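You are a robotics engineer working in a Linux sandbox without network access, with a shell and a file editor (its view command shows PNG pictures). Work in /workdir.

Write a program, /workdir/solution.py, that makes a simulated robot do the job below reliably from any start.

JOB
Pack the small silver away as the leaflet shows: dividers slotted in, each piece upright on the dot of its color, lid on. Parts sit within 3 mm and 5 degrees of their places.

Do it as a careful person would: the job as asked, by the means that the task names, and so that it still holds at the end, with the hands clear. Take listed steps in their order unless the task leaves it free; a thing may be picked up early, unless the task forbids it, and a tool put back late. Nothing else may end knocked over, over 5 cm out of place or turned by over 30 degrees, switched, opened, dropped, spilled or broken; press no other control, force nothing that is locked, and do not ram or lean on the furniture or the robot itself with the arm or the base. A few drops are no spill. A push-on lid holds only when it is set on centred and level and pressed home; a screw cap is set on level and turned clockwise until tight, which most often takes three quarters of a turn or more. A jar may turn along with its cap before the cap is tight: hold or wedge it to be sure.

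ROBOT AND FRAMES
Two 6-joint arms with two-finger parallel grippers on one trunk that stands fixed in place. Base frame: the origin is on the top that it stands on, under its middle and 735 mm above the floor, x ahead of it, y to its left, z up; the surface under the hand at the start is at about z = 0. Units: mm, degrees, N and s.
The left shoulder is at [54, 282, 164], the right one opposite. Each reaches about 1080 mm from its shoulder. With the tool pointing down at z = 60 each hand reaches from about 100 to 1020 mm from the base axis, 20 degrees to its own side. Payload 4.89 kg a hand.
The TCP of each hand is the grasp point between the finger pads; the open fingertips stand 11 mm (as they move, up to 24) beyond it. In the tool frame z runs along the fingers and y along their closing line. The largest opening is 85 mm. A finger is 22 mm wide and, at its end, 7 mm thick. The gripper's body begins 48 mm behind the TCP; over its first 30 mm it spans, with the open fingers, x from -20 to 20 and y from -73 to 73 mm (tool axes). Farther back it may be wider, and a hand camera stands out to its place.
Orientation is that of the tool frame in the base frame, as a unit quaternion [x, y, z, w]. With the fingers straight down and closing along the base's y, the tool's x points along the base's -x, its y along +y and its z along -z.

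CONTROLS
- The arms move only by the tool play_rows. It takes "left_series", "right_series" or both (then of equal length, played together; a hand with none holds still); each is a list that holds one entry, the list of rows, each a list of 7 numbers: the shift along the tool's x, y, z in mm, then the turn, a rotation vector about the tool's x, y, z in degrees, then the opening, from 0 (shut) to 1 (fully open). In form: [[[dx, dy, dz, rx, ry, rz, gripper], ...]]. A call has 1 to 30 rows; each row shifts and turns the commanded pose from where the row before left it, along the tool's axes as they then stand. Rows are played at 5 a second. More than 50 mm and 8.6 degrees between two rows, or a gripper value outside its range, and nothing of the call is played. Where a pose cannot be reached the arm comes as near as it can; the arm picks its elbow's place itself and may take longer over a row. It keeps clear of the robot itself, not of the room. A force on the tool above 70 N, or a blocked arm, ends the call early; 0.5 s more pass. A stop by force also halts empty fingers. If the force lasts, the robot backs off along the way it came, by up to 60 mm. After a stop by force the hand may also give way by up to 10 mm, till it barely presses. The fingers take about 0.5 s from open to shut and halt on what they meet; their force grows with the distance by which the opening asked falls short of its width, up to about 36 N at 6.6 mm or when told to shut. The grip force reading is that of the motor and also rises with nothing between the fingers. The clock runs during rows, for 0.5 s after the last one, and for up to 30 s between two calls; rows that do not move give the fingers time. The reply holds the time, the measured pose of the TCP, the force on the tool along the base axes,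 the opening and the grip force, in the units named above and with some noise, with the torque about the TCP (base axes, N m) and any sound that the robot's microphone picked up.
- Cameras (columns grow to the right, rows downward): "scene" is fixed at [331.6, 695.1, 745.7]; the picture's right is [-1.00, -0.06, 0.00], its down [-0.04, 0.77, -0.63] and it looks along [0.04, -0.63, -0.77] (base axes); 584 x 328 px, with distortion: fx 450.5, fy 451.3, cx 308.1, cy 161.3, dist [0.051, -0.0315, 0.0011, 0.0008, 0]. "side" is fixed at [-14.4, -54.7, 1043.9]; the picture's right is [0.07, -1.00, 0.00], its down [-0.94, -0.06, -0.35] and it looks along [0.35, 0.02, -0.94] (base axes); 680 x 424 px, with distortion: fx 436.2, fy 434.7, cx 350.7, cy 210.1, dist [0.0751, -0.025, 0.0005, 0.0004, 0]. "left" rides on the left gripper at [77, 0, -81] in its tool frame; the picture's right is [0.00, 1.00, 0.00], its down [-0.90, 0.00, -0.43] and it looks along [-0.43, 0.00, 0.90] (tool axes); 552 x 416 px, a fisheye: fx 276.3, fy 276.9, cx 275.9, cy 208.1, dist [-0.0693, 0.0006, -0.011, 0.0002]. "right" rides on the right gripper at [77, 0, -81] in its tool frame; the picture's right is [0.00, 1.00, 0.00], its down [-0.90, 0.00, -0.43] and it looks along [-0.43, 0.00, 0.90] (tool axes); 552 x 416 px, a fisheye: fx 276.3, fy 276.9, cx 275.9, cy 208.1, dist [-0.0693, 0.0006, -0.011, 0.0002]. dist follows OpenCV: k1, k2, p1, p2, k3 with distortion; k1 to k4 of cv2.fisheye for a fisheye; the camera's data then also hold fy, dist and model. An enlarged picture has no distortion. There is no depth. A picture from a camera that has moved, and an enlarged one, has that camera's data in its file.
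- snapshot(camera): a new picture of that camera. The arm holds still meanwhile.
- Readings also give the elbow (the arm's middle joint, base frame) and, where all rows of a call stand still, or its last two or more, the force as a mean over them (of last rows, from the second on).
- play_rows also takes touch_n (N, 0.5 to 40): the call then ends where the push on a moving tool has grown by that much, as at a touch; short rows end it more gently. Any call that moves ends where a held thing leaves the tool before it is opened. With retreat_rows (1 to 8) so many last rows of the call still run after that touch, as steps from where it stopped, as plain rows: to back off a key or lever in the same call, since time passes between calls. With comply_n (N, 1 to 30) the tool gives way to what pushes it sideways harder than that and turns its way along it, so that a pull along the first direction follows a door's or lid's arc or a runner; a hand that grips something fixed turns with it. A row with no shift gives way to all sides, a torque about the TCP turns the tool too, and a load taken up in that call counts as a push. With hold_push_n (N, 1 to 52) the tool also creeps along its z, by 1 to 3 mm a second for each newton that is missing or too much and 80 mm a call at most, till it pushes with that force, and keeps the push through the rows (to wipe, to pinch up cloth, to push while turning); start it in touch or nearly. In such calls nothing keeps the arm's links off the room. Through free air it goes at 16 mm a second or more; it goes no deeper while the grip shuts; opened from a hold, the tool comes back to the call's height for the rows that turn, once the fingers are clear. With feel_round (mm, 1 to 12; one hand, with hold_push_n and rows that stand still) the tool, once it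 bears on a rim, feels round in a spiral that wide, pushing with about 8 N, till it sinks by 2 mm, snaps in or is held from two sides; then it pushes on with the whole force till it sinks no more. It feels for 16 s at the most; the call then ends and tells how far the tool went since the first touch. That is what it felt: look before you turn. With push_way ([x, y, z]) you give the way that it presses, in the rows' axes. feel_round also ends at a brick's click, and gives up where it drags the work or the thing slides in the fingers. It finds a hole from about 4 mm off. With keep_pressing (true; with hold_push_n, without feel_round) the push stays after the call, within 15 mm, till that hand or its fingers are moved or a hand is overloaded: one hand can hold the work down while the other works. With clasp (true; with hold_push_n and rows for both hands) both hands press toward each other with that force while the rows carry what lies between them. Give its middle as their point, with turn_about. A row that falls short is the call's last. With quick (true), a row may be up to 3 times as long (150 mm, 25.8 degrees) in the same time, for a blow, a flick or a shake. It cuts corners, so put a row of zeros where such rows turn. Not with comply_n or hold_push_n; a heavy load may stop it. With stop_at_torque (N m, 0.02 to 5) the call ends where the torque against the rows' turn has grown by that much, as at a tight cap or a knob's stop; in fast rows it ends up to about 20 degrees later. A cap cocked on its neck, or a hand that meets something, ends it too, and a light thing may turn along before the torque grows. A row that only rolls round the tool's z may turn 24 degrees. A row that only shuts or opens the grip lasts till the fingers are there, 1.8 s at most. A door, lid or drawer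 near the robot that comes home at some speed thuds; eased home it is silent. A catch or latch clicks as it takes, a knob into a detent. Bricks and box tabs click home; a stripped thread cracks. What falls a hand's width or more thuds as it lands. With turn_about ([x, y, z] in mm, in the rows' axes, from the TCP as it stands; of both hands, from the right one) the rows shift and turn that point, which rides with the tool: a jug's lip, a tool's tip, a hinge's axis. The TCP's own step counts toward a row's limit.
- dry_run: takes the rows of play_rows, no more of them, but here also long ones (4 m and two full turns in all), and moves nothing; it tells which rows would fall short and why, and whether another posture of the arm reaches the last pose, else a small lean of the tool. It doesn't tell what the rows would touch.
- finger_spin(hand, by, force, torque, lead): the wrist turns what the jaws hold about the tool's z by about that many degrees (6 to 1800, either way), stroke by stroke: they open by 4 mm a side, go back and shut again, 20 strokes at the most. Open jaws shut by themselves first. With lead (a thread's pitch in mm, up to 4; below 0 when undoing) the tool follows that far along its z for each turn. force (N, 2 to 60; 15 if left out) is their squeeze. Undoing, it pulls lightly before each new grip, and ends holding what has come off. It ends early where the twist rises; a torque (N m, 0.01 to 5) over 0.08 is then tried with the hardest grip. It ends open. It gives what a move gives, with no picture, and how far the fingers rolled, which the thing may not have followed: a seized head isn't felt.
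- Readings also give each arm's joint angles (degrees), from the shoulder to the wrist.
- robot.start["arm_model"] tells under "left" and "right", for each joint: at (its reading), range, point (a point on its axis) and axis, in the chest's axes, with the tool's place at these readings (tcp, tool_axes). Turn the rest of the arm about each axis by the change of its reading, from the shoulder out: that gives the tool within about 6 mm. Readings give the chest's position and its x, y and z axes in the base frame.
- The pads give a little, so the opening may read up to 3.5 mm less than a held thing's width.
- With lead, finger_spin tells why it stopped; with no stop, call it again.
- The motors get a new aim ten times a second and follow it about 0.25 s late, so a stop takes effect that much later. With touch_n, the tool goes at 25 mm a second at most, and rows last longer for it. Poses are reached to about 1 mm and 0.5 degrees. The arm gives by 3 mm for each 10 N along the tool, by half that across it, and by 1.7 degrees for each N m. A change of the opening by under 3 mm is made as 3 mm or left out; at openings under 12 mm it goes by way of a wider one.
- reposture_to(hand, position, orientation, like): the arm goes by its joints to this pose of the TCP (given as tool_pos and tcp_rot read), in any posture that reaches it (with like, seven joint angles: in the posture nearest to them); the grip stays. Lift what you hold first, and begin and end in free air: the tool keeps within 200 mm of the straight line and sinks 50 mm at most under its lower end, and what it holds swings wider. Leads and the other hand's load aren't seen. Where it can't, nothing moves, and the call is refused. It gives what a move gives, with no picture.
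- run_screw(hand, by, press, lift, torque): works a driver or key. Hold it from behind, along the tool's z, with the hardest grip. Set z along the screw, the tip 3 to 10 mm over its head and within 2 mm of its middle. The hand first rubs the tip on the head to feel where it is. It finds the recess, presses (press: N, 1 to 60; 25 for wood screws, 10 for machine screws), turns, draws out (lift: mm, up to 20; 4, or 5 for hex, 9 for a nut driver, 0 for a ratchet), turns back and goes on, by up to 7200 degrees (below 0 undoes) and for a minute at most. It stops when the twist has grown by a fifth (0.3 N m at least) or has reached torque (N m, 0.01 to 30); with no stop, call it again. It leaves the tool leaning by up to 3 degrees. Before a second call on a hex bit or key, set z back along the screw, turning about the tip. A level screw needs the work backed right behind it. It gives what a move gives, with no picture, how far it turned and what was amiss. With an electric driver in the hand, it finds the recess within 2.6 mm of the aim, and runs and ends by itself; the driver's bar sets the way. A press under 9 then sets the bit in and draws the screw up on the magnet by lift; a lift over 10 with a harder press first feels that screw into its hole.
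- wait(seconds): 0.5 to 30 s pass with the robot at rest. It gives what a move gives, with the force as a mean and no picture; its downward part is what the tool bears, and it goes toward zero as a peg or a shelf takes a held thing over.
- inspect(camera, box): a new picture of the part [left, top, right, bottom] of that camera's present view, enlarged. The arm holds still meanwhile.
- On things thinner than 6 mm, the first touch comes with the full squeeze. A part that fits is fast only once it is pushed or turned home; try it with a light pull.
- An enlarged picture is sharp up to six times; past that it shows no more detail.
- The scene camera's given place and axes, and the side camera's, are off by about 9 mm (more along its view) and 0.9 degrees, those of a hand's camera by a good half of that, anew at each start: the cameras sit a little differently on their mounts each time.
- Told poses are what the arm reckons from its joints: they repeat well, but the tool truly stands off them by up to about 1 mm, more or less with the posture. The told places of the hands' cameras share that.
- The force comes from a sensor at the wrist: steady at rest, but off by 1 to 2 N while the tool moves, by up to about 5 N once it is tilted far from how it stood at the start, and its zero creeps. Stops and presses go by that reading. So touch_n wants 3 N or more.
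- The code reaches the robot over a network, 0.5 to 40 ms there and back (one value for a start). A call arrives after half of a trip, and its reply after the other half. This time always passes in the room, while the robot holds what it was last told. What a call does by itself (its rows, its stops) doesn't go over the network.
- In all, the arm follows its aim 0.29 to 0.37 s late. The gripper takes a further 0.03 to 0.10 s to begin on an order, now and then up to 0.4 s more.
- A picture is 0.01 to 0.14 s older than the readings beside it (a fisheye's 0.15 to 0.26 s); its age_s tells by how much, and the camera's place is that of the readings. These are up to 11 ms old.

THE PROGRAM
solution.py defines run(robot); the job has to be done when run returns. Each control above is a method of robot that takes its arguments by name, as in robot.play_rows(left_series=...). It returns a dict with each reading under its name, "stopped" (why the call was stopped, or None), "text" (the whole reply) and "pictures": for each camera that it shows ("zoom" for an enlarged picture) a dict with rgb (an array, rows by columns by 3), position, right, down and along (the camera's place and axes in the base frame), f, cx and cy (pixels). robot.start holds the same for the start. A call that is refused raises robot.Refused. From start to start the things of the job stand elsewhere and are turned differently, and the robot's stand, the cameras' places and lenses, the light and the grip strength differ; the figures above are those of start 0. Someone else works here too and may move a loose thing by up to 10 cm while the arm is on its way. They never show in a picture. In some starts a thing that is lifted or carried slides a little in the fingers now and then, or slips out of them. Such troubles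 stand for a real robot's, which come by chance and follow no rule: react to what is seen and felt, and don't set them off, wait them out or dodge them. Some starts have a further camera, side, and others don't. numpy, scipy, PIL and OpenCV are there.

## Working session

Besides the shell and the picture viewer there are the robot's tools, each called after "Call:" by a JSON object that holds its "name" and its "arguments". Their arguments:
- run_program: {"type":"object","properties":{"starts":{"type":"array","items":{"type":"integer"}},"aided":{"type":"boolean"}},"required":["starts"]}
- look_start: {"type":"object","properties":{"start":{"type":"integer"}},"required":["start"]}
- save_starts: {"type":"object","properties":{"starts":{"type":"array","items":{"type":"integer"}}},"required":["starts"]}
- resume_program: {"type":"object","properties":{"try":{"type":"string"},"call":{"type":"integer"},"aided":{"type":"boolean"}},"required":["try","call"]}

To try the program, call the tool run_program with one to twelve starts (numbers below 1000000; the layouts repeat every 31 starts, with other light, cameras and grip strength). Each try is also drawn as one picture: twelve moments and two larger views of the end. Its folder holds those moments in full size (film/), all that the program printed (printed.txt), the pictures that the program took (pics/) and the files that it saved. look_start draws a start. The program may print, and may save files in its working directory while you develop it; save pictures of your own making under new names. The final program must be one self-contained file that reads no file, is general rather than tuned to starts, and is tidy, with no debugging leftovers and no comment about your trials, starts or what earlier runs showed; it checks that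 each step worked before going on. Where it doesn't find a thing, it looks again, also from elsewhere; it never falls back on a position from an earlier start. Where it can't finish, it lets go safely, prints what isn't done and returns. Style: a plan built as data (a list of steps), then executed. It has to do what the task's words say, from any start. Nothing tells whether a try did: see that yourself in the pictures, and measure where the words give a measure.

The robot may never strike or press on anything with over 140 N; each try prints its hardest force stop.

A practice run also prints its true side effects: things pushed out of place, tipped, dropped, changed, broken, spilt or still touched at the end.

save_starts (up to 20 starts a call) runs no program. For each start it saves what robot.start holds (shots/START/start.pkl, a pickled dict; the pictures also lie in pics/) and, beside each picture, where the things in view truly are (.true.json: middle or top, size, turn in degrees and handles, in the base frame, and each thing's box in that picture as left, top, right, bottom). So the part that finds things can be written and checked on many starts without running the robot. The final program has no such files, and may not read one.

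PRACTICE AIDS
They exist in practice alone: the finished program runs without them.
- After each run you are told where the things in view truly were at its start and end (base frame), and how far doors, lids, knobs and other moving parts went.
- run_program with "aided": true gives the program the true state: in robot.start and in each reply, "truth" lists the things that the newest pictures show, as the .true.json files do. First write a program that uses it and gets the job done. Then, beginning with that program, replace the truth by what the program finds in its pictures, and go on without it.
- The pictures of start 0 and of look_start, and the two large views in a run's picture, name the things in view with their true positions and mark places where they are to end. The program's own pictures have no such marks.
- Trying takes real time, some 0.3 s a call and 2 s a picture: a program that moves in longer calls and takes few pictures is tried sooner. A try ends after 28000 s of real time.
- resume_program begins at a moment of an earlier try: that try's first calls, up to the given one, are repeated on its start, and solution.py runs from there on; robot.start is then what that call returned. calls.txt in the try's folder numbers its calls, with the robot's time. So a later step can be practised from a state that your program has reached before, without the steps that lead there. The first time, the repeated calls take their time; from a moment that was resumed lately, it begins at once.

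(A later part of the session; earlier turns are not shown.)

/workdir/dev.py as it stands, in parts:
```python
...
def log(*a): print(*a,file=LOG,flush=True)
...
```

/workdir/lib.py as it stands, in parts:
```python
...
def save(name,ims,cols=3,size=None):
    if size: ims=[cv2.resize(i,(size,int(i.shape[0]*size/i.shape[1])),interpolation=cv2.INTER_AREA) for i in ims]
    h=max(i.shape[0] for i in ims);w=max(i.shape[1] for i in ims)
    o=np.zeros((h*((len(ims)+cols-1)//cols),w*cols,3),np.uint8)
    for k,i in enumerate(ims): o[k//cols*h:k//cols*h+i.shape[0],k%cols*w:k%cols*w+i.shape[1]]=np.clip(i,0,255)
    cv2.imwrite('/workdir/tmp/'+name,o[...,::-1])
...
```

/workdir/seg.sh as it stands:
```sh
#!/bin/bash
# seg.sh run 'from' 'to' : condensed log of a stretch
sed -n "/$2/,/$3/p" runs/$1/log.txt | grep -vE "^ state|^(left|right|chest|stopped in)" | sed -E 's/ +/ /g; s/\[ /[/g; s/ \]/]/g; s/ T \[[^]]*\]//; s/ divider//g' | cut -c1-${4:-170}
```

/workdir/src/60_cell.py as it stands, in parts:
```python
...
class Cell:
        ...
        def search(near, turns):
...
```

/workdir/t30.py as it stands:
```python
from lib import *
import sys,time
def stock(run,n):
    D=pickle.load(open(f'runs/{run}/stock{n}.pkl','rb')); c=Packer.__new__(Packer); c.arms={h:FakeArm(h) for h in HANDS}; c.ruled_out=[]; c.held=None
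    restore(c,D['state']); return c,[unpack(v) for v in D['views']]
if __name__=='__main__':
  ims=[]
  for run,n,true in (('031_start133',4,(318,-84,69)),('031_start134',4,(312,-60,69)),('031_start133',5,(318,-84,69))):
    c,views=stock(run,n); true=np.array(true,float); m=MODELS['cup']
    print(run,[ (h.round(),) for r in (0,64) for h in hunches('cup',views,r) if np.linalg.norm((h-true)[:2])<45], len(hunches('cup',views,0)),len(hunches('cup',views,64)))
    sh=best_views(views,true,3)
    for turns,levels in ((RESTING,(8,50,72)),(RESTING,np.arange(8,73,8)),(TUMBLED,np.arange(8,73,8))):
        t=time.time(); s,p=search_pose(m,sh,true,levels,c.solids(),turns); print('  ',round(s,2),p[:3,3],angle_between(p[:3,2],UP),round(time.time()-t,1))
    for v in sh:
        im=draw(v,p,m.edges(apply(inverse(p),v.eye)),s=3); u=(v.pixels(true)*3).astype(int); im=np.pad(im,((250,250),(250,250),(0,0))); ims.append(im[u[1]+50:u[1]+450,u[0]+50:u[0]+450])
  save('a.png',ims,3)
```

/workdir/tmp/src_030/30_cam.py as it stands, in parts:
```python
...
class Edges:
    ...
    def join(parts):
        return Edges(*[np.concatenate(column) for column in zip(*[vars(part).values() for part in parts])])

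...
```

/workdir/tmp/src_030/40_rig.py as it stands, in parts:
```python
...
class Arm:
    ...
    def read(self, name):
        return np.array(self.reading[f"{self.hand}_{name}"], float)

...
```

```bash
cd /workdir && ./seg.sh 035_start139 "== pack short divider 1" "== zzz" 190 | grep -v "fit_box\|find_box\|slab lid" | head -130
```

```text
== pack short 1 of 4 c283 442s
 fit21 c290 slab short sh=0.96 at=[240.9 316.3 23.] mv=0.5/0.1 t=0.0 y=-180.0 err=[0.9 -0.7 0.] tt=0
 next_move c290 0.0s short [240.9 316.3 23.] tilt 0 -> right cost 8.8/4.4 slant 0 legs 2 goals 1 [235.6 -40.99 34.55]
 fit22 c297 confirm short sh=0.99 at=[240.5 316.7 23.] mv=0.5/0.0 t=0.0 y=-0.0 err=[0.5 -0.3 0.] tt=0
 fit23 c307 confirm short sh=0.95 at=[240.7 316.9 23.] mv=0.3/0.0 t=0.0 y=-0.0 err=[0.7 -0.1 0.] tt=0
 pick c309 22.0s opening 2.9 F [1.7 -0.3 -1.4]
!! pack short 1 of 4: INJECTED drop at [272. 154. 159.] lid False box True
 stock3 c342 3 Counter({'short': 1})
 candidates c342 2.5s short [392. 316. 23.]0? [268. 210. 23.]0? [392. 376. 23.]0? [616. 64. 1.5]90? [240. 374. 23.]0? [235.6 -40.99 34.55]0? [235.64 17.01 34.55]0? [235.68 75.01 34.55]0?
 fit25 c348 slab short sh=0.96 at=[268. 210.4 23.] mv=0.4/0.5 t=0.0 y=-179.5 err=[1. -0.6 -0.] tt=0
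 fit26 c354 slab short sh=0.99 at=[267.7 210.3 23.] mv=0.3/0.0 t=0.0 y=-179.5 err=[0.7 -0.7 0.] tt=0
 next_move c354 0.0s short [267.71 210.33 23.] tilt 0 -> None
!! pack short 1 of 4: no way to take the short
 fit28 c375 slab short sh=0.96 at=[390.7 316.4 23.] mv=0.6/0.2 t=0.0 y=-179.9 err=[0.7 -0.6 0.] tt=0
 next_move c375 0.1s short [390.7 316.43 23.] tilt 0 -> left cost 7.5/4.2 slant 0 legs 2 goals 1 [235.6 -40.99 34.55]
 fit29 c379 confirm short sh=1.00 at=[391. 316.9 23.] mv=0.5/0.1 t=0.0 y=-0.0 err=[1. -0.1 0.] tt=0
 fit30 c389 confirm short sh=1.00 at=[390.9 316.7 23.] mv=0.2/0.0 t=0.0 y=-0.0 err=[0.9 -0.3 0.] tt=0
 pick c391 13.8s opening 2.9 F [-0.2 0.8 -0.5]
 fit31 c395 has_slid True err=[0.4 -0.6 0.3] ttilt=2
!! pack short 1 of 4: the short has slid in the fingers
 call 403 {'touch_n': 5} pos [372.3, 316.6, 44.0] F [0.3, 0.3, 0.3] touch []
 lower c403 10.7s short 0.4 goal [390.1 316.52 23.] -0.07
 call 404 {'hold_push_n': 14} pos [372.9, 316.5, 43.6] F [-3.4, 0.1, 12.4] []
 press_home c404 2.2s short -0.0
 put_back c406 20.8s done
 fit33 c428 slab short sh=0.98 at=[390.8 316.9 23.] mv=0.8/0.1 t=0.0 y=-0.1 err=[0.8 -0.1 0.] tt=0
 next_move c428 0.1s short [390.84 316.91 23.] tilt 0 -> left cost 7.5/4.2 slant 0 legs 2 goals 1 [235.6 -40.99 34.55]
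 fit34 c432 confirm short sh=1.00 at=[390.8 316.8 23.] mv=0.1/0.1 t=0.0 y=-0.1 err=[0.8 -0.2 0.] tt=0
 fit35 c442 confirm short sh=0.98 at=[390.8 316.7 23.] mv=0.1/0.0 t=0.0 y=-0.1 err=[0.8 -0.3 0.] tt=0
 pick c444 14.3s opening 2.9 F [-0.1 0.1 0.]
 fit36 c448 has_slid True err=[0.4 0. 0.3] ttilt=1
!! pack short 1 of 4: the short has slid in the fingers
 call 460 {'touch_n': 5} pos [373.1, 316.6, 56.0] F [0.1, -0.1, 0.2] touch []
 lower c460 11.6s short 12.4 goal [390.1 316.52 23.] -0.07
 call 461 {'hold_push_n': 14} pos [372.5, 316.5, 47.5] F [-2.9, -0.4, 8.4] []
 call 462 {'hold_push_n': 7} pos [373.2, 316.5, 46.2] F [0.9, 0.5, 6.7] []
 call 463 {'hold_push_n': 14} pos [374.3, 316.7, 41.7] F [-0.3, 0.1, 12.8] []
 press_home c463 13.7s short -1.9
 put_back c465 33.1s done
 fit38 c487 slab short sh=0.97 at=[392. 316.2 23.] mv=1.9/0.5 t=0.0 y=0.5 err=[1. -0.8 0.] tt=0
 next_move c487 0.1s short [391.99 316.24 23.] tilt 0 -> left cost 6.7/3.2 slant 0 legs 2 goals 1 [235.6 -40.99 34.55]
 fit39 c491 confirm short sh=1.00 at=[391.9 316.5 23.] mv=0.3/0.5 t=0.0 y=0.0 err=[0.9 -0.5 0.] tt=0
 fit40 c501 confirm short sh=0.97 at=[391.5 316.8 23.] mv=0.5/0.0 t=0.0 y=0.0 err=[0.5 -0.2 0.] tt=0
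 pick c503 13.0s opening 2.9 F [0.5 0.4 -0.2]
 fit41 c507 has_slid False err=[-0.1 -0.9 -0.1] ttilt=0
 fit42 c518 has_slid False err=[0.8 -0.5 -0.6] ttilt=0
 call 525 {'touch_n': 4} pos [218.0, -41.0, 55.5] F [0.0, 0.2, 1.1] touch []
 slot_in c525 19.6s short 0.2 goal [235.6 -40.99 34.55] -0.04
 call 531 {'touch_n': 5} pos [203.3, -38.5, 73.6] F [-0.2, 0.6, 0.9] touch []
 call 532 {'hold_push_n': 14} pos [203.4, -38.7, 73.1] F [-1.4, 0.8, 13.3] []
 call 537 {'touch_n': 5} pos [267.9, -38.1, 73.4] F [0.2, 0.6, 1.1] touch []
 call 538 {'hold_push_n': 14} pos [268.2, -37.9, 72.9] F [-1.7, 0.8, 12.9] []
 feel_ends c539 15.3s [-0.76 -0.96]
== pack short 2 of 4 c539 726s
 fit43 c546 slab short sh=0.95 at=[240.7 377.1 23.] mv=0.7/0.0 t=0.0 y=179.9 err=[0.7 0.1 -0.] tt=0
 next_move c546 0.0s short [240.66 377.12 23.] tilt 0 -> right cost 9.9/5.5 slant 0 legs 2 goals 1 [235.64 17.01 34.55]
 fit44 c553 confirm short sh=0.96 at=[240.6 376.3 23.] mv=0.8/0.1 t=0.0 y=180.0 err=[0.6 -0.7 -0.] tt=0
 fit45 c563 confirm short sh=0.93 at=[240.9 376.6 23.] mv=0.4/0.0 t=0.0 y=180.0 err=[0.9 -0.4 -0.] tt=0
 pick c565 20.7s opening 2.9 F [0.9 -0.1 -1.4]
 fit46 c569 has_slid False err=[0.4 -0.1 0.9] ttilt=0
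 fit47 c580 has_slid False err=[0.5 0.4 0.2] ttilt=0
 call 587 {'touch_n': 4} pos [253.5, 16.8, 73.4] F [0.9, -0.7, -0.8] touch []
 call 595 {'touch_n': 4} pos [252.8, 17.0, 74.8] F [1.6, 0.1, -0.6] touch []
 call 603 {'touch_n': 4} pos [254.9, 17.0, 81.9] F [0.5, 0.0, -0.5] touch []
 call 611 {'touch_n': 4} pos [253.3, 17.0, 76.6] F [1.2, -0.1, -1.5] touch []
 call 619 {'touch_n': 4} pos [252.6, 17.4, 67.3] F [1.6, -0.1, -1.4] touch []
 slot_in c619 49.1s short 12.5 goal [235.64 17.01 34.55] 179.96
!! pack short 2 of 4: the short does not go down
 pull_free c621 2.6s free -1.7 now [1.2 0. -1.4]
 call 635 {'touch_n': 5} pos [408.0, 316.8, 43.9] F [0.5, -0.1, 0.2] touch []
 lower c635 12.8s short 0.6 goal [390.1 316.52 23.] 179.93
 call 636 {'hold_push_n': 14} pos [408.0, 317.2, 43.8] F [0.3, -3.3, 13.3] []
 press_home c636 2.5s short 0.5
 put_back c638 22.9s done
 fit49 c664 slab short sh=0.98 at=[390.3 317.1 23.] mv=0.6/0.1 t=0.0 y=179.9 err=[1.3 -0.9 0.] tt=0
 next_move c664 0.1s short [390.28 317.06 23.] tilt 0 -> left cost 8.9/5.3 slant 0 legs 2 goals 1 [235.64 17.01 34.55]
 fit50 c668 confirm short sh=1.00 at=[390.3 317.3 23.] mv=0.2/0.1 t=0.0 y=-0.0 err=[1.3 -0.7 0.] tt=0
 fit51 c678 confirm short sh=1.00 at=[390. 317.2 23.] mv=0.3/0.0 t=0.0 y=-0.0 err=[1. -0.8 0.] tt=0
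 pick c680 14.9s opening 2.9 F [0.6 0.5 -0.2]
 fit52 c684 has_slid False err=[0.7 -0.4 -0.1] ttilt=0
 fit53 c695 has_slid False err=[0.5 -0.8 -0.6] ttilt=0
 call 702 {'touch_n': 4} pos [218.5, 16.7, 55.0] F [-0.3, 0.9, 0.7] touch []
 slot_in c702 18.0s short 0.2 goal [235.64 17.01 34.55] -0.04
 call 708 {'touch_n': 5} pos [203.3, 19.9, 73.5] F [0.2, 0.2, 0.7] touch []
 call 709 {'hold_push_n': 14} pos [203.5, 19.7, 72.9] F [-2.4, 1.4, 15.8] []
 call 714 {'touch_n': 5} pos [267.7, 19.2, 73.6] F [0.3, 0.0, 0.6] touch []
 call 715 {'hold_push_n': 14} pos [267.7, 18.9, 73.0] F [-2.6, 3.0, 16.0] []
 feel_ends c716 14.8s [-0.96 -0.86]
== pack short 3 of 4 c716 916s
 fit54 c723 slab short sh=0.98 at=[391.1 377.1 23.] mv=1.0/0.1 t=0.0 y=179.9 err=[1.1 0.1 0.] tt=0
 next_move c723 0.1s short [391.1 377.09 23.] tilt 0 -> left cost 7.8/4.3 slant 0 legs 2 goals 1 [235.68 75.01 34.55]
 fit55 c727 confirm short sh=0.99 at=[391.1 376.8 23.] mv=0.3/0.1 t=0.0 y=-0.1 err=[1.1 -0.2 0.] tt=0
 fit56 c737 confirm short sh=1.00 at=[390.6 377. 23.] mv=0.5/0.0 t=0.0 y=-0.0 err=[0.6 0. 0.] tt=0
 pick c739 12.5s opening 2.9 F [0.3 0.4 -0.5]
 fit57 c743 has_slid False err=[0.6 0.1 0.] ttilt=0
 fit58 c754 has_slid False err=[0.5 -0.2 -0.] ttilt=0
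 call 761 {'touch_n': 4} pos [218.5, 74.7, 55.8] F [0.0, 0.5, -0.3] touch []
 slot_in c761 18.3s short 0.4 goal [235.68 75.01 34.55] -0.04
 call 767 {'touch_n': 5} pos [204.2, 77.5, 73.8] F [-0.1, 0.2, 1.2] touch []
 call 768 {'hold_push_n': 14} pos [204.4, 77.5, 73.3] F [-2.3, 0.7, 14.0] []
 call 773 {'touch_n': 5} pos [268.2, 77.3, 73.4] F [-0.4, 0.1, 1.5] touch []
 call 774 {'hold_push_n': 14} pos [268.5, 77.3, 72.9] F [-2.7, 0.6, 13.4] []
 feel_ends c775 15.2s [-0.56 -0.96]
== pack short 4 of 4 c775 975s
 fit59 c782 slab short sh=0.97 at=[268. 210.2 23.] mv=0.3/0.0 t=0.0 y=-179.4 err=[1. -0.8 0.] tt=0
 next_move c782 0.0s short [267.96 210.24 23.] tilt 0 -> None
!! pack short 4 of 4: no way to take the short
 fit61 c803 slab short sh=0.93 at=[267.9 210. 23.] mv=0.2/0.0 t=0.0 y=-179.5 err=[0.9 -1. 0.] tt=0
 next_move c803 0.0s short [267.86 210.04 23.] tilt 0 -> None
!! pack short 4 of 4: no way to take the short
 fit63 c824 slab short sh=0.94 at=[268.3 206.5 16.8] mv=7.1/1.1 t=1.1 y=-179.2 err=[1.3 -4.5 -6.2] tt=0
 next_move c824 0.0s short [268.31 206.54 16.79] tilt 1 -> None
!! pack short 4 of 4: no way to take the short
 fit65 c845 slab short sh=0.98 at=[267.9 210.3 23.] mv=7.3/1.1 t=0.0 y=-179.5 err=[0.9 -0.7 0.] tt=0
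 next_move c845 0.0s short [267.94 210.3 23.] tilt 0 -> None
!! pack short 4 of 4: no way to take the short
 fit67 c866 slab short sh=0.93 at=[267.9 210.3 23.] mv=0.0/0.0 t=0.0 y=-179.5 err=[0.9 -0.7 0.] tt=0
 next_move c866 0.0s short [267.91 210.32 23.] tilt 0 -> None
!! pack short 4 of 4: no way to take the short
 fit69 c887 slab short sh=1.00 at=[268.1 210.2 23.] mv=0.2/0.0 t=0.0 y=-179.5 err=[1.1 -0.8 0.] tt=0
 next_move c887 0.0s short [268.07 210.19 23.] tilt 0 -> None
!! pack short 4 of 4: no way to take the short
 fit71 c908 slab short sh=0.95 at=[268.1 210. 23.] mv=0.2/0.0 t=0.0 y=-179.5 err=[1.1 -1. -0.] tt=0
 next_move c908 0.0s short [268.08 210.04 23.] tilt 0 -> None
!! pack short 4 of 4: no way to take the short
 fit73 c929 slab short sh=0.98 at=[268.2 210.3 23.] mv=0.3/0.0 t=0.0 y=-179.5 err=[1.2 -0.7 0.] tt=0
 next_move c929 0.0s short [268.16 210.32 23.] tilt 0 -> None
!! pack short 4 of 4: no way to take the short
== take the hands away c929 1111s
!! Not done: pack short 4 of 4
```

```bash
cd /workdir && cat > t41.py <<'E'
import glob,re,os
n=0
for d in sorted(glob.glob('runs/0[12-3]*_start*')):
    if not os.path.isdir(d): continue
    calls=open(d+'/calls.txt').read().split('\n') if os.path.exists(d+'/calls.txt') else []
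    if not os.path.exists(d+'/log.txt'):
        p=open(d+'/printed.txt').read() if os.path.exists(d+'/printed.txt') else ''
        for l in p.split('\n'):
            if 'left the tool' in l: print(d[5:],'CLEAN',l[:80])
        continue
    L=open(d+'/log.txt').read().split('\n'); step=''
    for i,l in enumerate(L):
        if l.startswith('=='): step=l
        if l.startswith('STOP') and 'left the tool' in '\n'.join(L[i:i+3]):
            txt='\n'.join(L[i:i+25]); h=re.search(r'\((left|right) hand\)',txt)
            pos=re.search(h[1]+r'_tool_pos: (\[.*?\])',txt) if h else None
            nxt=[x for x in L[i:i+70] if re.search(r'next_move|plan_passing|plan_shove|not found',x)][:1]
            print(d[5:],step[3:26],'|',pos and pos[1],'|',nxt[0][:110] if nxt else '')
E
python3 t41.py
```

```text
030_start200 CLEAN pack cup 6 of 6: the left arm was stopped in row 6 (left hand): the held thing l
030_start201 CLEAN pack salt cellar 2 of 2: the left arm was stopped in row 8 (left hand): the held
030_start202 CLEAN pack salt cellar 1 of 2: the right arm was stopped in row 10 (right hand): the h
030_start203 CLEAN check the pieces and put the lid on: the right arm was stopped in row 5 (right h
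030_start205 CLEAN pack short divider 2 of 4: the right arm was stopped in row 4 (right hand): the 
```

```bash
cd /workdir && ls runs | head -120 | tr '\n' ' '; grep -A14 "^STOP" runs/035_start139/log.txt | cut -c1-200; sed -n 178,184p runs/035_start139/calls.txt | cut -c1-300
```

```text
003_start0 004_start0 005_start2 006_start6 007_start0 008_start0 009_start0 009_start1 010_start10 010_start12 010_start15 010_start29 010_start3 010_start6 011_start12 012_start12 012_start3 013_start12 014_start12 014_start3 015_start3 016_start3 017_start3 018_start0 018_start12 018_start29 018_start6 019_start10 019_start15 019_start16 019_start25 019_start4 019_start6 020_start16 021_start1 021_start14 021_start15 021_start30 021_start4 021_start5 022_start15 023_start15 023_start2 023_start5 023_start7 024_start101 024_start102 024_start104 024_start106 024_start110 024_start111 024_start112 024_start113 024_start114 024_start115 025_start120 025_start121 025_start122 025_start123 026_start121 026_start122 026_start123 026_start124 027_start123 027_start125 027_start126 028_start127 028_start128 028_start129 029_start131 029_start132 030_start200 030_start201 030_start202 030_start203 030_start204 030_start205 031_start133 031_start134 031_start135 032_start133 032_start134 032_start135 033_start134 034_start136 034_start137 035_start138 035_start139 035_start140 035_start141 STOP 181 time: 289.6
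left_tool_pos: [-265.2, 683.3, 266.4]
left_tcp_rot: [0.984, -0.176, 0.0, 0.002]
left_wrist_force: [0.0, 0.2, 0.7]
left_torque: [-0.01, 0.02, -0.01]
left_opening: 85.2
left_grip_force: 0.1
left_joint angles: [-159.6, -12.0, 0.0, 112.5, 100.4, 90.2, 0.1]
left_elbow: [144.9, 396.0, 580.1]
right_tool_pos: [316.1, 256.3, 81.4]
right_tcp_rot: [1.0, 0.0, 0.002, -0.002]
right_wrist_force: [-0.1, -0.7, -0.4]
right_torque: [0.07, -0.02, -0.01]
right_opening: 0.0
right_grip_force: 23.9
178 286.5 s wait
179 286.5 s inspect
180 287.9 s play_rows
181 289.6 s play_rows
182 292.9 s play_rows
183 294.1 s wait
184 295.6 s play_rows
```

```bash
cd /workdir && cat > t41.py <<'E'
import glob,re,os
for d in sorted(glob.glob('runs/0[123]*_start*')):
    if not os.path.exists(d+'/log.txt'): continue
    L=open(d+'/log.txt').read().split('\n'); step=''
    for i,l in enumerate(L):
        if l.startswith('=='): step=l
        if l.startswith('STOP'):
            txt='\n'.join(L[i:i+30])
            if 'left the tool' not in txt: continue
            h=re.search(r'\((left|right) hand\)',txt)
            pos=re.search(h[1]+r'_tool_pos: (\[.*?\])',txt) if h else None
            nxt=[x for x in L[i:i+90] if re.search(r'next_move|plan_passing|plan_shove|not found',x)][:1]
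            print(d[5:],step[3:26],'|',pos and pos[1],'|',re.sub(r'c\d+ [\d.]+s','',nxt[0])[:100] if nxt else '')
E
python3 t41.py; grep -c . runs/035_start139/log.txt; grep -A32 "^STOP" runs/035_start139/log.txt | tail -16| cut -c1-200
```

```text
019_start4 pack cup 5 of 6 c585 51 | [196.5, -339.6, 153.2] |  next_move  cup [ 191.36 -381.47   18.61] tilt 89 -> right cost 13.1/9.5 slant 135 legs 4 goals 16 [
021_start14 pack salt cellar 1 of 2 | [196.5, -386.6, 114.9] |  next_move  salt cellar [ 192.47 -387.1    31.5 ] tilt 0 -> left cost 2.2/0.5 slant 15 legs 2 goals 
021_start15 pack long divider 1 of  | [235.4, 46.8, 105.9] |  next_move  long divider [327.14 317.26  23.15] tilt 1 -> right cost 3.1/3.1 slant 0 legs 2 goals 1 
021_start15 pack long divider 1 of  | [325.3, 316.9, 128.0] |  next_move  long divider [303.33 377.13  22.62] tilt 0 -> right cost 2.9/2.7 slant 0 legs 2 goals 1 
021_start5 pack short divider 1 of | [223.0, 317.3, 79.6] |  next_move  short divider [239.75 317.77  23.3 ] tilt 0 -> right cost 3.3/0.0 slant 0 legs 2 goals 1
021_start5 pack short divider 4 of | [218.7, 133.5, 127.6] |  next_move  short divider [155.5  154.81  28.24] tilt 7 -> left cost 3.9/0.6 slant 0 legs 2 goals 1 
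024_start115 pack short divider 1 of | [257.7, 317.4, 100.4] |  next_move  short divider [389.81 317.14  23.  ] tilt 0 -> right cost 8.3/4.5 slant 0 legs 2 goals 1
024_start115 pack short divider 1 of | [379.8, 240.1, 169.4] |  next_move  short divider [240.08 376.93  23.  ] tilt 0 -> right cost 9.3/5.5 slant 0 legs 2 goals 1
025_start122 pack long divider 1 of  | [165.0, 229.7, 86.1] |  plan_passing  tilt 112 pinches 15 right pinch 124 w 28.9 cost 2.1/2.8 take 33
025_start122 pack long divider 1 of  | [163.7, 228.8, 120.2] |  plan_passing  tilt 114 pinches 58 right pinch -33 w 28.7 cost 1.2/2.4 take 50
026_start123 pack short divider 3 of | [355.3, 14.1, 189.1] |  next_move  short divider [228. -92.  23.] tilt 0 -> None
027_start123 pack short divider 4 of | [320.8, 213.3, 192.2] |  plan_passing  tilt 93 pinches 39 right pinch -45 w 30.1 cost 1.2/5.7 take 15 at [334.33 229.06 175.
027_start123 pack short divider 4 of | [320.8, 213.3, 192.0] |  plan_passing  tilt 93 pinches 39 right pinch -45 w 30.1 cost 1.2/5.7 take 15 at [334.33 229.06 175.
027_start125 pack short divider 4 of | [372.0, 378.8, 105.3] |  next_move  short divider [388.48 377.83  23.  ] tilt 0 -> left cost 7.4/4.2 slant 0 legs 2 goals 1 
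028_start127 pack long divider 1 of  | [316.7, 256.1, 81.8] |  next_move  long divider [316.95 256.93  23.  ] tilt 0 -> left cost 0.3/0.2 slant 0 legs 2 goals 1 [
028_start127 pack short divider 4 of | [407.7, 376.3, 92.8] |  plan_shove  tilt 120 at [391.88 391.1   16.4 ] left [391.75 366.08  41.17] -> [391.83 383.08  41.17
028_start127 pack short divider 4 of | [407.0, 376.1, 79.0] |  next_move  short divider [389.06 376.3   23.  ] tilt 0 -> right cost 8.6/4.8 slant 0 legs 2 goals 1
031_start135 pack short divider 1 of | [257.0, 316.3, 78.0] |  next_move  short divider [239.84 316.1   23.  ] tilt 0 -> right cost 8.6/4.2 slant 0 legs 2 goals 1
034_start136 pack short divider 1 of | [222.0, 317.1, 85.8] |  next_move  short divider [239.09 317.17  23.  ] tilt 0 -> right cost 8.8/4.4 slant 0 legs 2 goals 1
034_start136 pack cup 4 of 6 c747 65 | [83.3, -160.3, 81.3] |  next_move  cup [ 117.39 -183.07   18.61] tilt 89 -> left cost 5.7/2.6 slant 45 legs 2 goals 1 [264.
035_start139 pack long divider 1 of  | [316.1, 256.3, 81.4] |  next_move  long divider [317.35 256.83  23.  ] tilt 0 -> left cost 0.5/0.2 slant 0 legs 2 goals 1 [
257
right joints allow a turn about the tool's z of: [290.0, -50.0]
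chest position: [-0.0, 0.2, 164.0]
chest axes: [[1.0, 0.0, 0.0], [0.0, 1.0, 0.0], [0.0, 0.0, 1.0]]
stopped in row 6 (right hand): the held thing left the tool; the commanded pose is now the measured one
!! pack long divider 1 of 1: the right arm was stopped in row 6 (right hand): the held thing left the tool; the commanded pose is now the measured one
 state182
  fit14 c189 slab lid sh=0.89 at=[403.   46.2  40. ] mv=5.4/0.3 t=0.0 y=-90.1 err=[-0.  -0.8 -0. ] tt=0
 fit_box c202 0.5s [ 0.3  -0.27  0.37] -0.02 sh=0.95
 find_box c202 14.5s [235.66  46.01  19.55] -0.04
 stock2 c211 3 Counter({'long divider': 1})
 candidates c211 10.4s long divider [316. 256.  23.]0? [235.66  46.01  34.55]0? [322. 316.  23.]0? [324. 316.  23.]0? [324. 376.  23.]0? [326. 376.  23.]0? [590.  558.    1.5]90?
  fit15 c217 slab long divider sh=0.85 at=[317.2 256.8  23. ] mv=1.5/1.2 t=0.0 y=-179.8 err=[ 1.2 -0.2  0. ] tt=0
  fit16 c223 slab long divider sh=0.90 at=[317.4 256.8  23. ] mv=0.2/0.1 t=0.0 y=-179.9 err=[ 1.4 -0.2  0. ] tt=0
 next_move c223 0.1s long divider [317.35 256.83  23.  ] tilt 0 -> left cost 0.5/0.2 slant 0 legs 2 goals 1 [235.66  46.01  34.55]
  fit17 c227 confirm long divider sh=1.00 at=[316.7 256.6  23. ] mv=0.7/0.0 t=0.0 y=0.1 err=[ 0.7 -0.4  0. ] tt=0
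  fit18 c237 confirm long divider sh=0.93 at=[317.3 256.9  23. ] mv=0.1/0.0 t=0.0 y=0.1 err=[ 1.3 -0.1  0. ] tt=0
```

```bash
cd /workdir && cat > t42.py <<'E'
from t30 import *
ims=[]
for a in sys.argv[1:]:
    run,n=a.split(':'); c,views=stock(run,n)
    for v in views[:3]: ims.append((255*np.clip(v.rgb/255,0,1)**0.7).astype(np.uint8))
save('a.png',ims,3)
E
grep -n " stock" runs/035_start138/log.txt runs/035_start140/log.txt runs/035_start141/log.txt | cut -c1-100 | head -50; python3 t42.py 035_start138:2 035_start140:2 035_start141:4
```

```text
runs/035_start138/log.txt:2: stock1 c107 14 Counter({'cup': 6, 'short divider': 4, 'salt cellar': 2,
runs/035_start138/log.txt:34: stock2 c212 3 Counter({'long divider': 1})
runs/035_start138/log.txt:38: stock3 c269 14 Counter({'long divider': 1})
runs/035_start138/log.txt:71: stock4 c447 14 Counter({'long divider': 1})
runs/035_start138/log.txt:86: stock5 c522 3 Counter({'long divider': 1})
runs/035_start138/log.txt:90: stock6 c579 14 Counter({'long divider': 1})
runs/035_start138/log.txt:125: stock7 c767 14 Counter({'long divider': 1})
runs/035_start138/log.txt:140: stock8 c844 3 Counter({'long divider': 1})
runs/035_start138/log.txt:146: stock9 c914 14 Counter({'long divider': 1})
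runs/035_start138/log.txt:181: stock10 c1102 14 Counter({'long divider': 1})
runs/035_start138/log.txt:192: stock11 c1155 3 Counter({'long divider': 1})
runs/035_start138/log.txt:198: stock12 c1224 14 Counter({'long divider': 1})
runs/035_start138/log.txt:233: stock13 c1411 14 Counter({'long divider': 1})
runs/035_start138/log.txt:246: stock14 c1474 3 Counter({'long divider': 1})
runs/035_start138/log.txt:252: stock15 c1544 14 Counter({'long divider': 1})
runs/035_start138/log.txt:287: stock16 c1731 14 Counter({'long divider': 1})
runs/035_start138/log.txt:298: stock17 c1782 3 Counter({'long divider': 1})
runs/035_start138/log.txt:302: stock18 c1840 14 Counter({'long divider': 1})
runs/035_start138/log.txt:335: stock19 c2015 14 Counter({'long divider': 1})
runs/035_start138/log.txt:348: stock20 c2081 3 Counter({'long divider': 1})
runs/035_start138/log.txt:352: stock21 c2138 14 Counter({'long divider': 1})
runs/035_start138/log.txt:387: stock22 c2326 14 Counter({'long divider': 1})
runs/035_start140/log.txt:2: stock1 c108 14 Counter({'cup': 6, 'short divider': 4, 'salt cellar': 2,
runs/035_start140/log.txt:67: stock2 c337 3 Counter({'short divider': 1})
runs/035_start141/log.txt:2: stock1 c107 14 Counter({'cup': 6, 'short divider': 4, 'salt cellar': 2,
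runs/035_start141/log.txt:66: stock2 c326 3 Counter({'short divider': 1})
runs/035_start141/log.txt:103: stock3 c465 3 Counter({'short divider': 1})
runs/035_start141/log.txt:113: stock4 c560 14 Counter({'short divider': 1})
runs/035_start141/log.txt:152: stock5 c696 3 Counter({'short divider': 1})
runs/035_start141/log.txt:162: stock6 c789 14 Counter({'short divider': 1})
runs/035_start141/log.txt:194: stock7 c961 14 Counter({'short divider': 1})
runs/035_start141/log.txt:209: stock8 c1041 3 Counter({'short divider': 1})
runs/035_start141/log.txt:219: stock9 c1134 14 Counter({'short divider': 1})
runs/035_start141/log.txt:251: stock10 c1305 14 Counter({'short divider': 1})
```

```bash
cd /workdir && ./seg.sh 035_start141 "== pack short divider 2" "== zzz" 230 | grep -v "fit_box\|find_box\|slab lid\|call \|confirm" | head -70
```

```text
== pack short 2 of 4 c274 423s
 fit22 c281 slab short sh=0.94 at=[389.7 216.7 23.] mv=0.3/0.7 t=0.0 y=179.4 err=[-0.3 -0.3 0.] tt=0
 next_move c281 0.1s short [389.68 216.75 23.] tilt 0 -> right cost 8.3/5.1 slant 0 legs 2 goals 1 [234.78 -82.05 34.63]
 pick c297 14.2s opening 2.9 F [0. 0.3 0.1]
!! pack short 2 of 4: INJECTED drop at [349. 99. 158.] lid True box False
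 stock2 c326 3 Counter({'short': 1})
 candidates c326 3.3s short [368. 144. 23.]0? [390. 276. 23.]0? [238. 278. 23.]0? [256. 498. 1.5]90? [522. 56. 1.5]90? [234.74 -140.05 34.63]0? [234.78 -82.05 34.63]0? [234.82 -24.05 34.63]0?
 fit26 c332 slab short sh=0.86 at=[367.2 142.5 23.] mv=1.7/0.3 t=0.0 y=179.7 err=[0.2 -0.5 0.] tt=0
 fit27 c338 slab short sh=0.85 at=[367.4 142.5 23.] mv=0.2/0.1 t=0.0 y=179.8 err=[0.4 -0.5 0.] tt=0
 next_move c338 0.0s short [367.43 142.52 23.] tilt 0 -> None
!! pack short 2 of 4: no way to take the short
 fit29 c360 slab short sh=0.95 at=[239.7 276.7 23.] mv=0.2/0.1 t=0.0 y=179.8 err=[-0.3 -0.3 0.] tt=0
 next_move c360 0.0s short [239.71 276.7 23.] tilt 0 -> right cost 8.1/4.9 slant 0 legs 2 goals 1 [234.78 -82.05 34.63]
 pick c377 14.5s opening 2.9 F [-0.3 -0.1 0.4]
 fit32 c381 has_slid False err=[0.4 -0.4 -0.4] ttilt=0
 fit33 c392 has_slid False err=[0. 0.1 -0.2] ttilt=0
 slot_in c399 20.3s short 0.6 goal [234.78 -82.05 34.63] 179.96
 feel_ends c413 15.5s [-0.94 -0.84]
== pack short 3 of 4 c413 556s
 fit34 c420 slab short sh=0.94 at=[389.9 277.2 23.] mv=0.2/0.2 t=0.0 y=-180.0 err=[-0.1 0.2 0.] tt=0
 next_move c420 0.1s short [389.92 277.17 23.] tilt 0 -> right cost 8.0/4.7 slant 0 legs 2 goals 1 [234.82 -24.05 34.63]
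 pick c436 13.9s opening 2.9 F [-0.1 0. 0.4]
!! pack short 3 of 4: INJECTED drop at [268. 23. 144.] lid False box True
 stock3 c465 3 Counter({'short': 1})
 candidates c465 3.7s short [366. 142. 23.]0? [234.74 -140.05 34.63]0? [234.78 -82.05 34.63]0? [234.82 -24.05 34.63]0? [234.86 33.95 34.63]0? [268. -290. 9.5]90? [308. 438. 1.5]90? [278. -146. 51.5]90?
 fit38 c471 measure short sh=0.05 at=[234.8 -24. 34.6] mv=0.0/0.2 t=0.2 y=-0.0 err=[-0.2 58. -0.4] tt=0
 fit39 c477 measure short sh=0.04 at=[234.8 -23.9 34.] mv=0.7/0.1 t=0.1 y=-0.0 err=[-0.2 58.1 -1.] tt=0
 fit40 c483 measure short sh=0.07 at=[234.9 33.2 34.3] mv=0.8/1.0 t=1.0 y=-0.0 err=[-58.1 -37.8 -28.7] tt=32
 fit41 c489 measure short sh=0.07 at=[234.9 32.5 33.4] mv=1.9/0.9 t=0.9 y=-0.0 err=[-58.1 -38.5 -29.6] tt=32
 fit42 c495 slab short sh=0.07 at=[268.1 -289.9 9.5] mv=0.2/5.2 t=90.0 y=-76.5 err=[33.1 -149.9 -25.5] tt=0
 fit43 c501 slab short sh=0.06 at=[269.7 -296.5 9.4] mv=6.8/26.7 t=116.7 y=-82.3 err=[34.7 -156.5 -25.6] tt=0
 fit44 c507 slab short sh=0.06 at=[305.6 433.7 7.6] mv=7.9/26.9 t=116.5 y=-168.8 err=[-61.4 290.7 -15.4] tt=0
 fit45 c514 slab short sh=0.05 at=[307.5 434.3 9.5] mv=8.8/8.3 t=90.0 y=-164.7 err=[-59.5 291.3 -13.5] tt=0
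 stock4 c560 14 Counter({'short': 1})
 candidates c560 6.5s short [368. 142. 23.]0? [506. -214. 1.5]90? [506. -214. 9.5]90? [234.97 -139.84 35.03]0? [235. -81.84 35.03]0? [235.03 -23.84 35.03]0? [235.06 34.16 35.03]0? [510. -66. 1.5]90?
 fit46 c566 slab short sh=0.08 at=[367.6 129.2 9.5] mv=3.7/0.1 t=90.0 y=-1.2 err=[0.6 -13.8 -13.5] tt=0
 fit47 c572 slab short sh=0.65 at=[365.4 129.8 5.3] mv=6.6/18.3 t=108.3 y=-0.1 err=[-1.6 -13.2 -17.7] tt=0
 fit48 c578 slab short sh=0.62 at=[366.7 136.6 14.9] mv=11.9/8.9 t=117.2 y=-0.3 err=[-0.3 -6.4 -8.1] tt=0
 plan_shove c578 1.4s tilt 117 at [366.72 136.58 14.93] NO SHOVE
!! pack short 3 of 4: no way to take the fallen short
 fit50 c599 slab short sh=0.95 at=[367.6 142.4 23.] mv=0.2/0.1 t=0.0 y=179.8 err=[0.6 -0.6 0.] tt=0
 next_move c599 0.0s short [367.64 142.42 23.] tilt 0 -> None
!! pack short 3 of 4: no way to take the short
 fit52 c624 slab short sh=0.75 at=[367.5 134. 11.6] mv=4.3/7.8 t=109.4 y=-0.4 err=[0.5 -9. -11.4] tt=0
 plan_shove c624 1.6s tilt 109 at [367.46 133.99 11.62] NO SHOVE
!! pack short 3 of 4: no way to take the fallen short
 fit54 c645 slab short sh=0.96 at=[367.3 142.5 23.] mv=0.4/0.0 t=0.0 y=179.8 err=[0.3 -0.5 0.] tt=0
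 next_move c645 0.0s short [367.26 142.53 23.] tilt 0 -> None
!! pack short 3 of 4: no way to take the short
 fit56 c666 slab short sh=0.62 at=[367.4 134. 11.] mv=0.7/1.4 t=110.8 y=-0.5 err=[0.4 -9. -12.] tt=0
 fit57 c672 slab short sh=0.43 at=[367.3 136.3 24.1] mv=12.7/43.7 t=153.1 y=-0.3 err=[0.3 -6.7 1.1] tt=0
!! pack short 3 of 4: a short is not where it was
 stock5 c696 3 Counter({'short': 1})
 candidates c696 4.5s short [368. 144. 23.]0? [264. 490. 1.5]90? [234.74 -140.05 34.63]0? [234.78 -82.05 34.63]0? [234.82 -24.05 34.63]0? [234.86 33.95 34.63]0? [282. -12. 51.5]90? [222. -12. 51.5]90?
 fit59 c702 slab short sh=0.14 at=[282.1 474.5 43.9] mv=48.6/44.5 t=123.6 y=-177.7 err=[-84.9 331.5 20.9] tt=0
 fit60 c708 slab short sh=0.22 at=[287.8 463.5 57.4] mv=66.3/44.1 t=118.7 y=178.9 err=[-79.2 320.5 34.4] tt=0
 fit61 c714 measure short sh=0.08 at=[234.8 -24.2 32.7] mv=2.0/0.2 t=0.2 y=-0.0 err=[-0.2 57.8 -2.3] tt=0
 fit62 c720 measure short sh=0.06 at=[234.8 -24.1 33.] mv=1.6/0.2 t=0.2 y=-0.0 err=[-0.2 57.9 -2.] tt=0
 fit63 c726 measure short sh=0.05 at=[234.9 34.1 34.2] mv=0.4/0.3 t=0.3 y=-0.0 err=[-58.1 -36.9 -28.8] tt=32
 fit64 c732 measure short sh=0.05 at=[234.9 33.9 34.4] mv=0.2/0.4 t=0.4 y=-0.0 err=[-58.1 -37.1 -28.6] tt=32
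 fit65 c738 slab short sh=0.45 at=[281.3 -13.2 50.9] mv=1.5/25.4 t=64.7 y=-90.1 err=[46.3 68.8 15.9] tt=0
 fit66 c744 slab short sh=0.40 at=[281.2 -13.4 50.8] mv=1.8/25.3 t=64.8 y=-90.0 err=[46.2 68.6 15.8] tt=0
 stock6 c789 14 Counter({'short': 1})
 candidates c789 8.2s short [368. 142. 23.]0? [504. -212. 1.5]90? [504. -212. 9.5]90? [234.97 -139.84 35.03]0? [235. -81.84 35.03]0? [235.03 -23.84 35.03]0? [235.06 34.16 35.03]0? [514. -206. 23.]0?
 fit67 c795 slab short sh=0.40 at=[281. -138.3 50.] mv=7.2/21.0 t=69.5 y=-90.1 err=[46. 1.7 15.] tt=0
 fit68 c801 slab short sh=0.41 at=[281. -137.2 49.8] mv=6.2/20.7 t=69.9 y=-90.1 err=[46. 2.8 14.8] tt=0
 fit69 c807 measure short sh=0.08 at=[235. -25.4 35.3] mv=1.6/0.7 t=0.7 y=-0.0 err=[0. 56.6 0.3] tt=0
 fit70 c813 measure short sh=0.06 at=[235. -24.2 35.3] mv=0.4/1.1 t=1.1 y=-0.0 err=[0. 57.8 0.3] tt=0
 fit71 c819 measure short sh=0.05 at=[235.1 34. 35.2] mv=0.2/0.2 t=0.2 y=-0.0 err=[-57.9 -37. -27.8] tt=32
 fit72 c825 measure short sh=0.05 at=[235.1 34.4 34.6] mv=0.5/0.0 t=0.0 y=-0.0 err=[-57.9 -36.6 -28.4] tt=32
```

```bash
cd /workdir && python3 t42.py 035_start138:2 035_start140:2 035_start141:3
```

```text
(no output)
```

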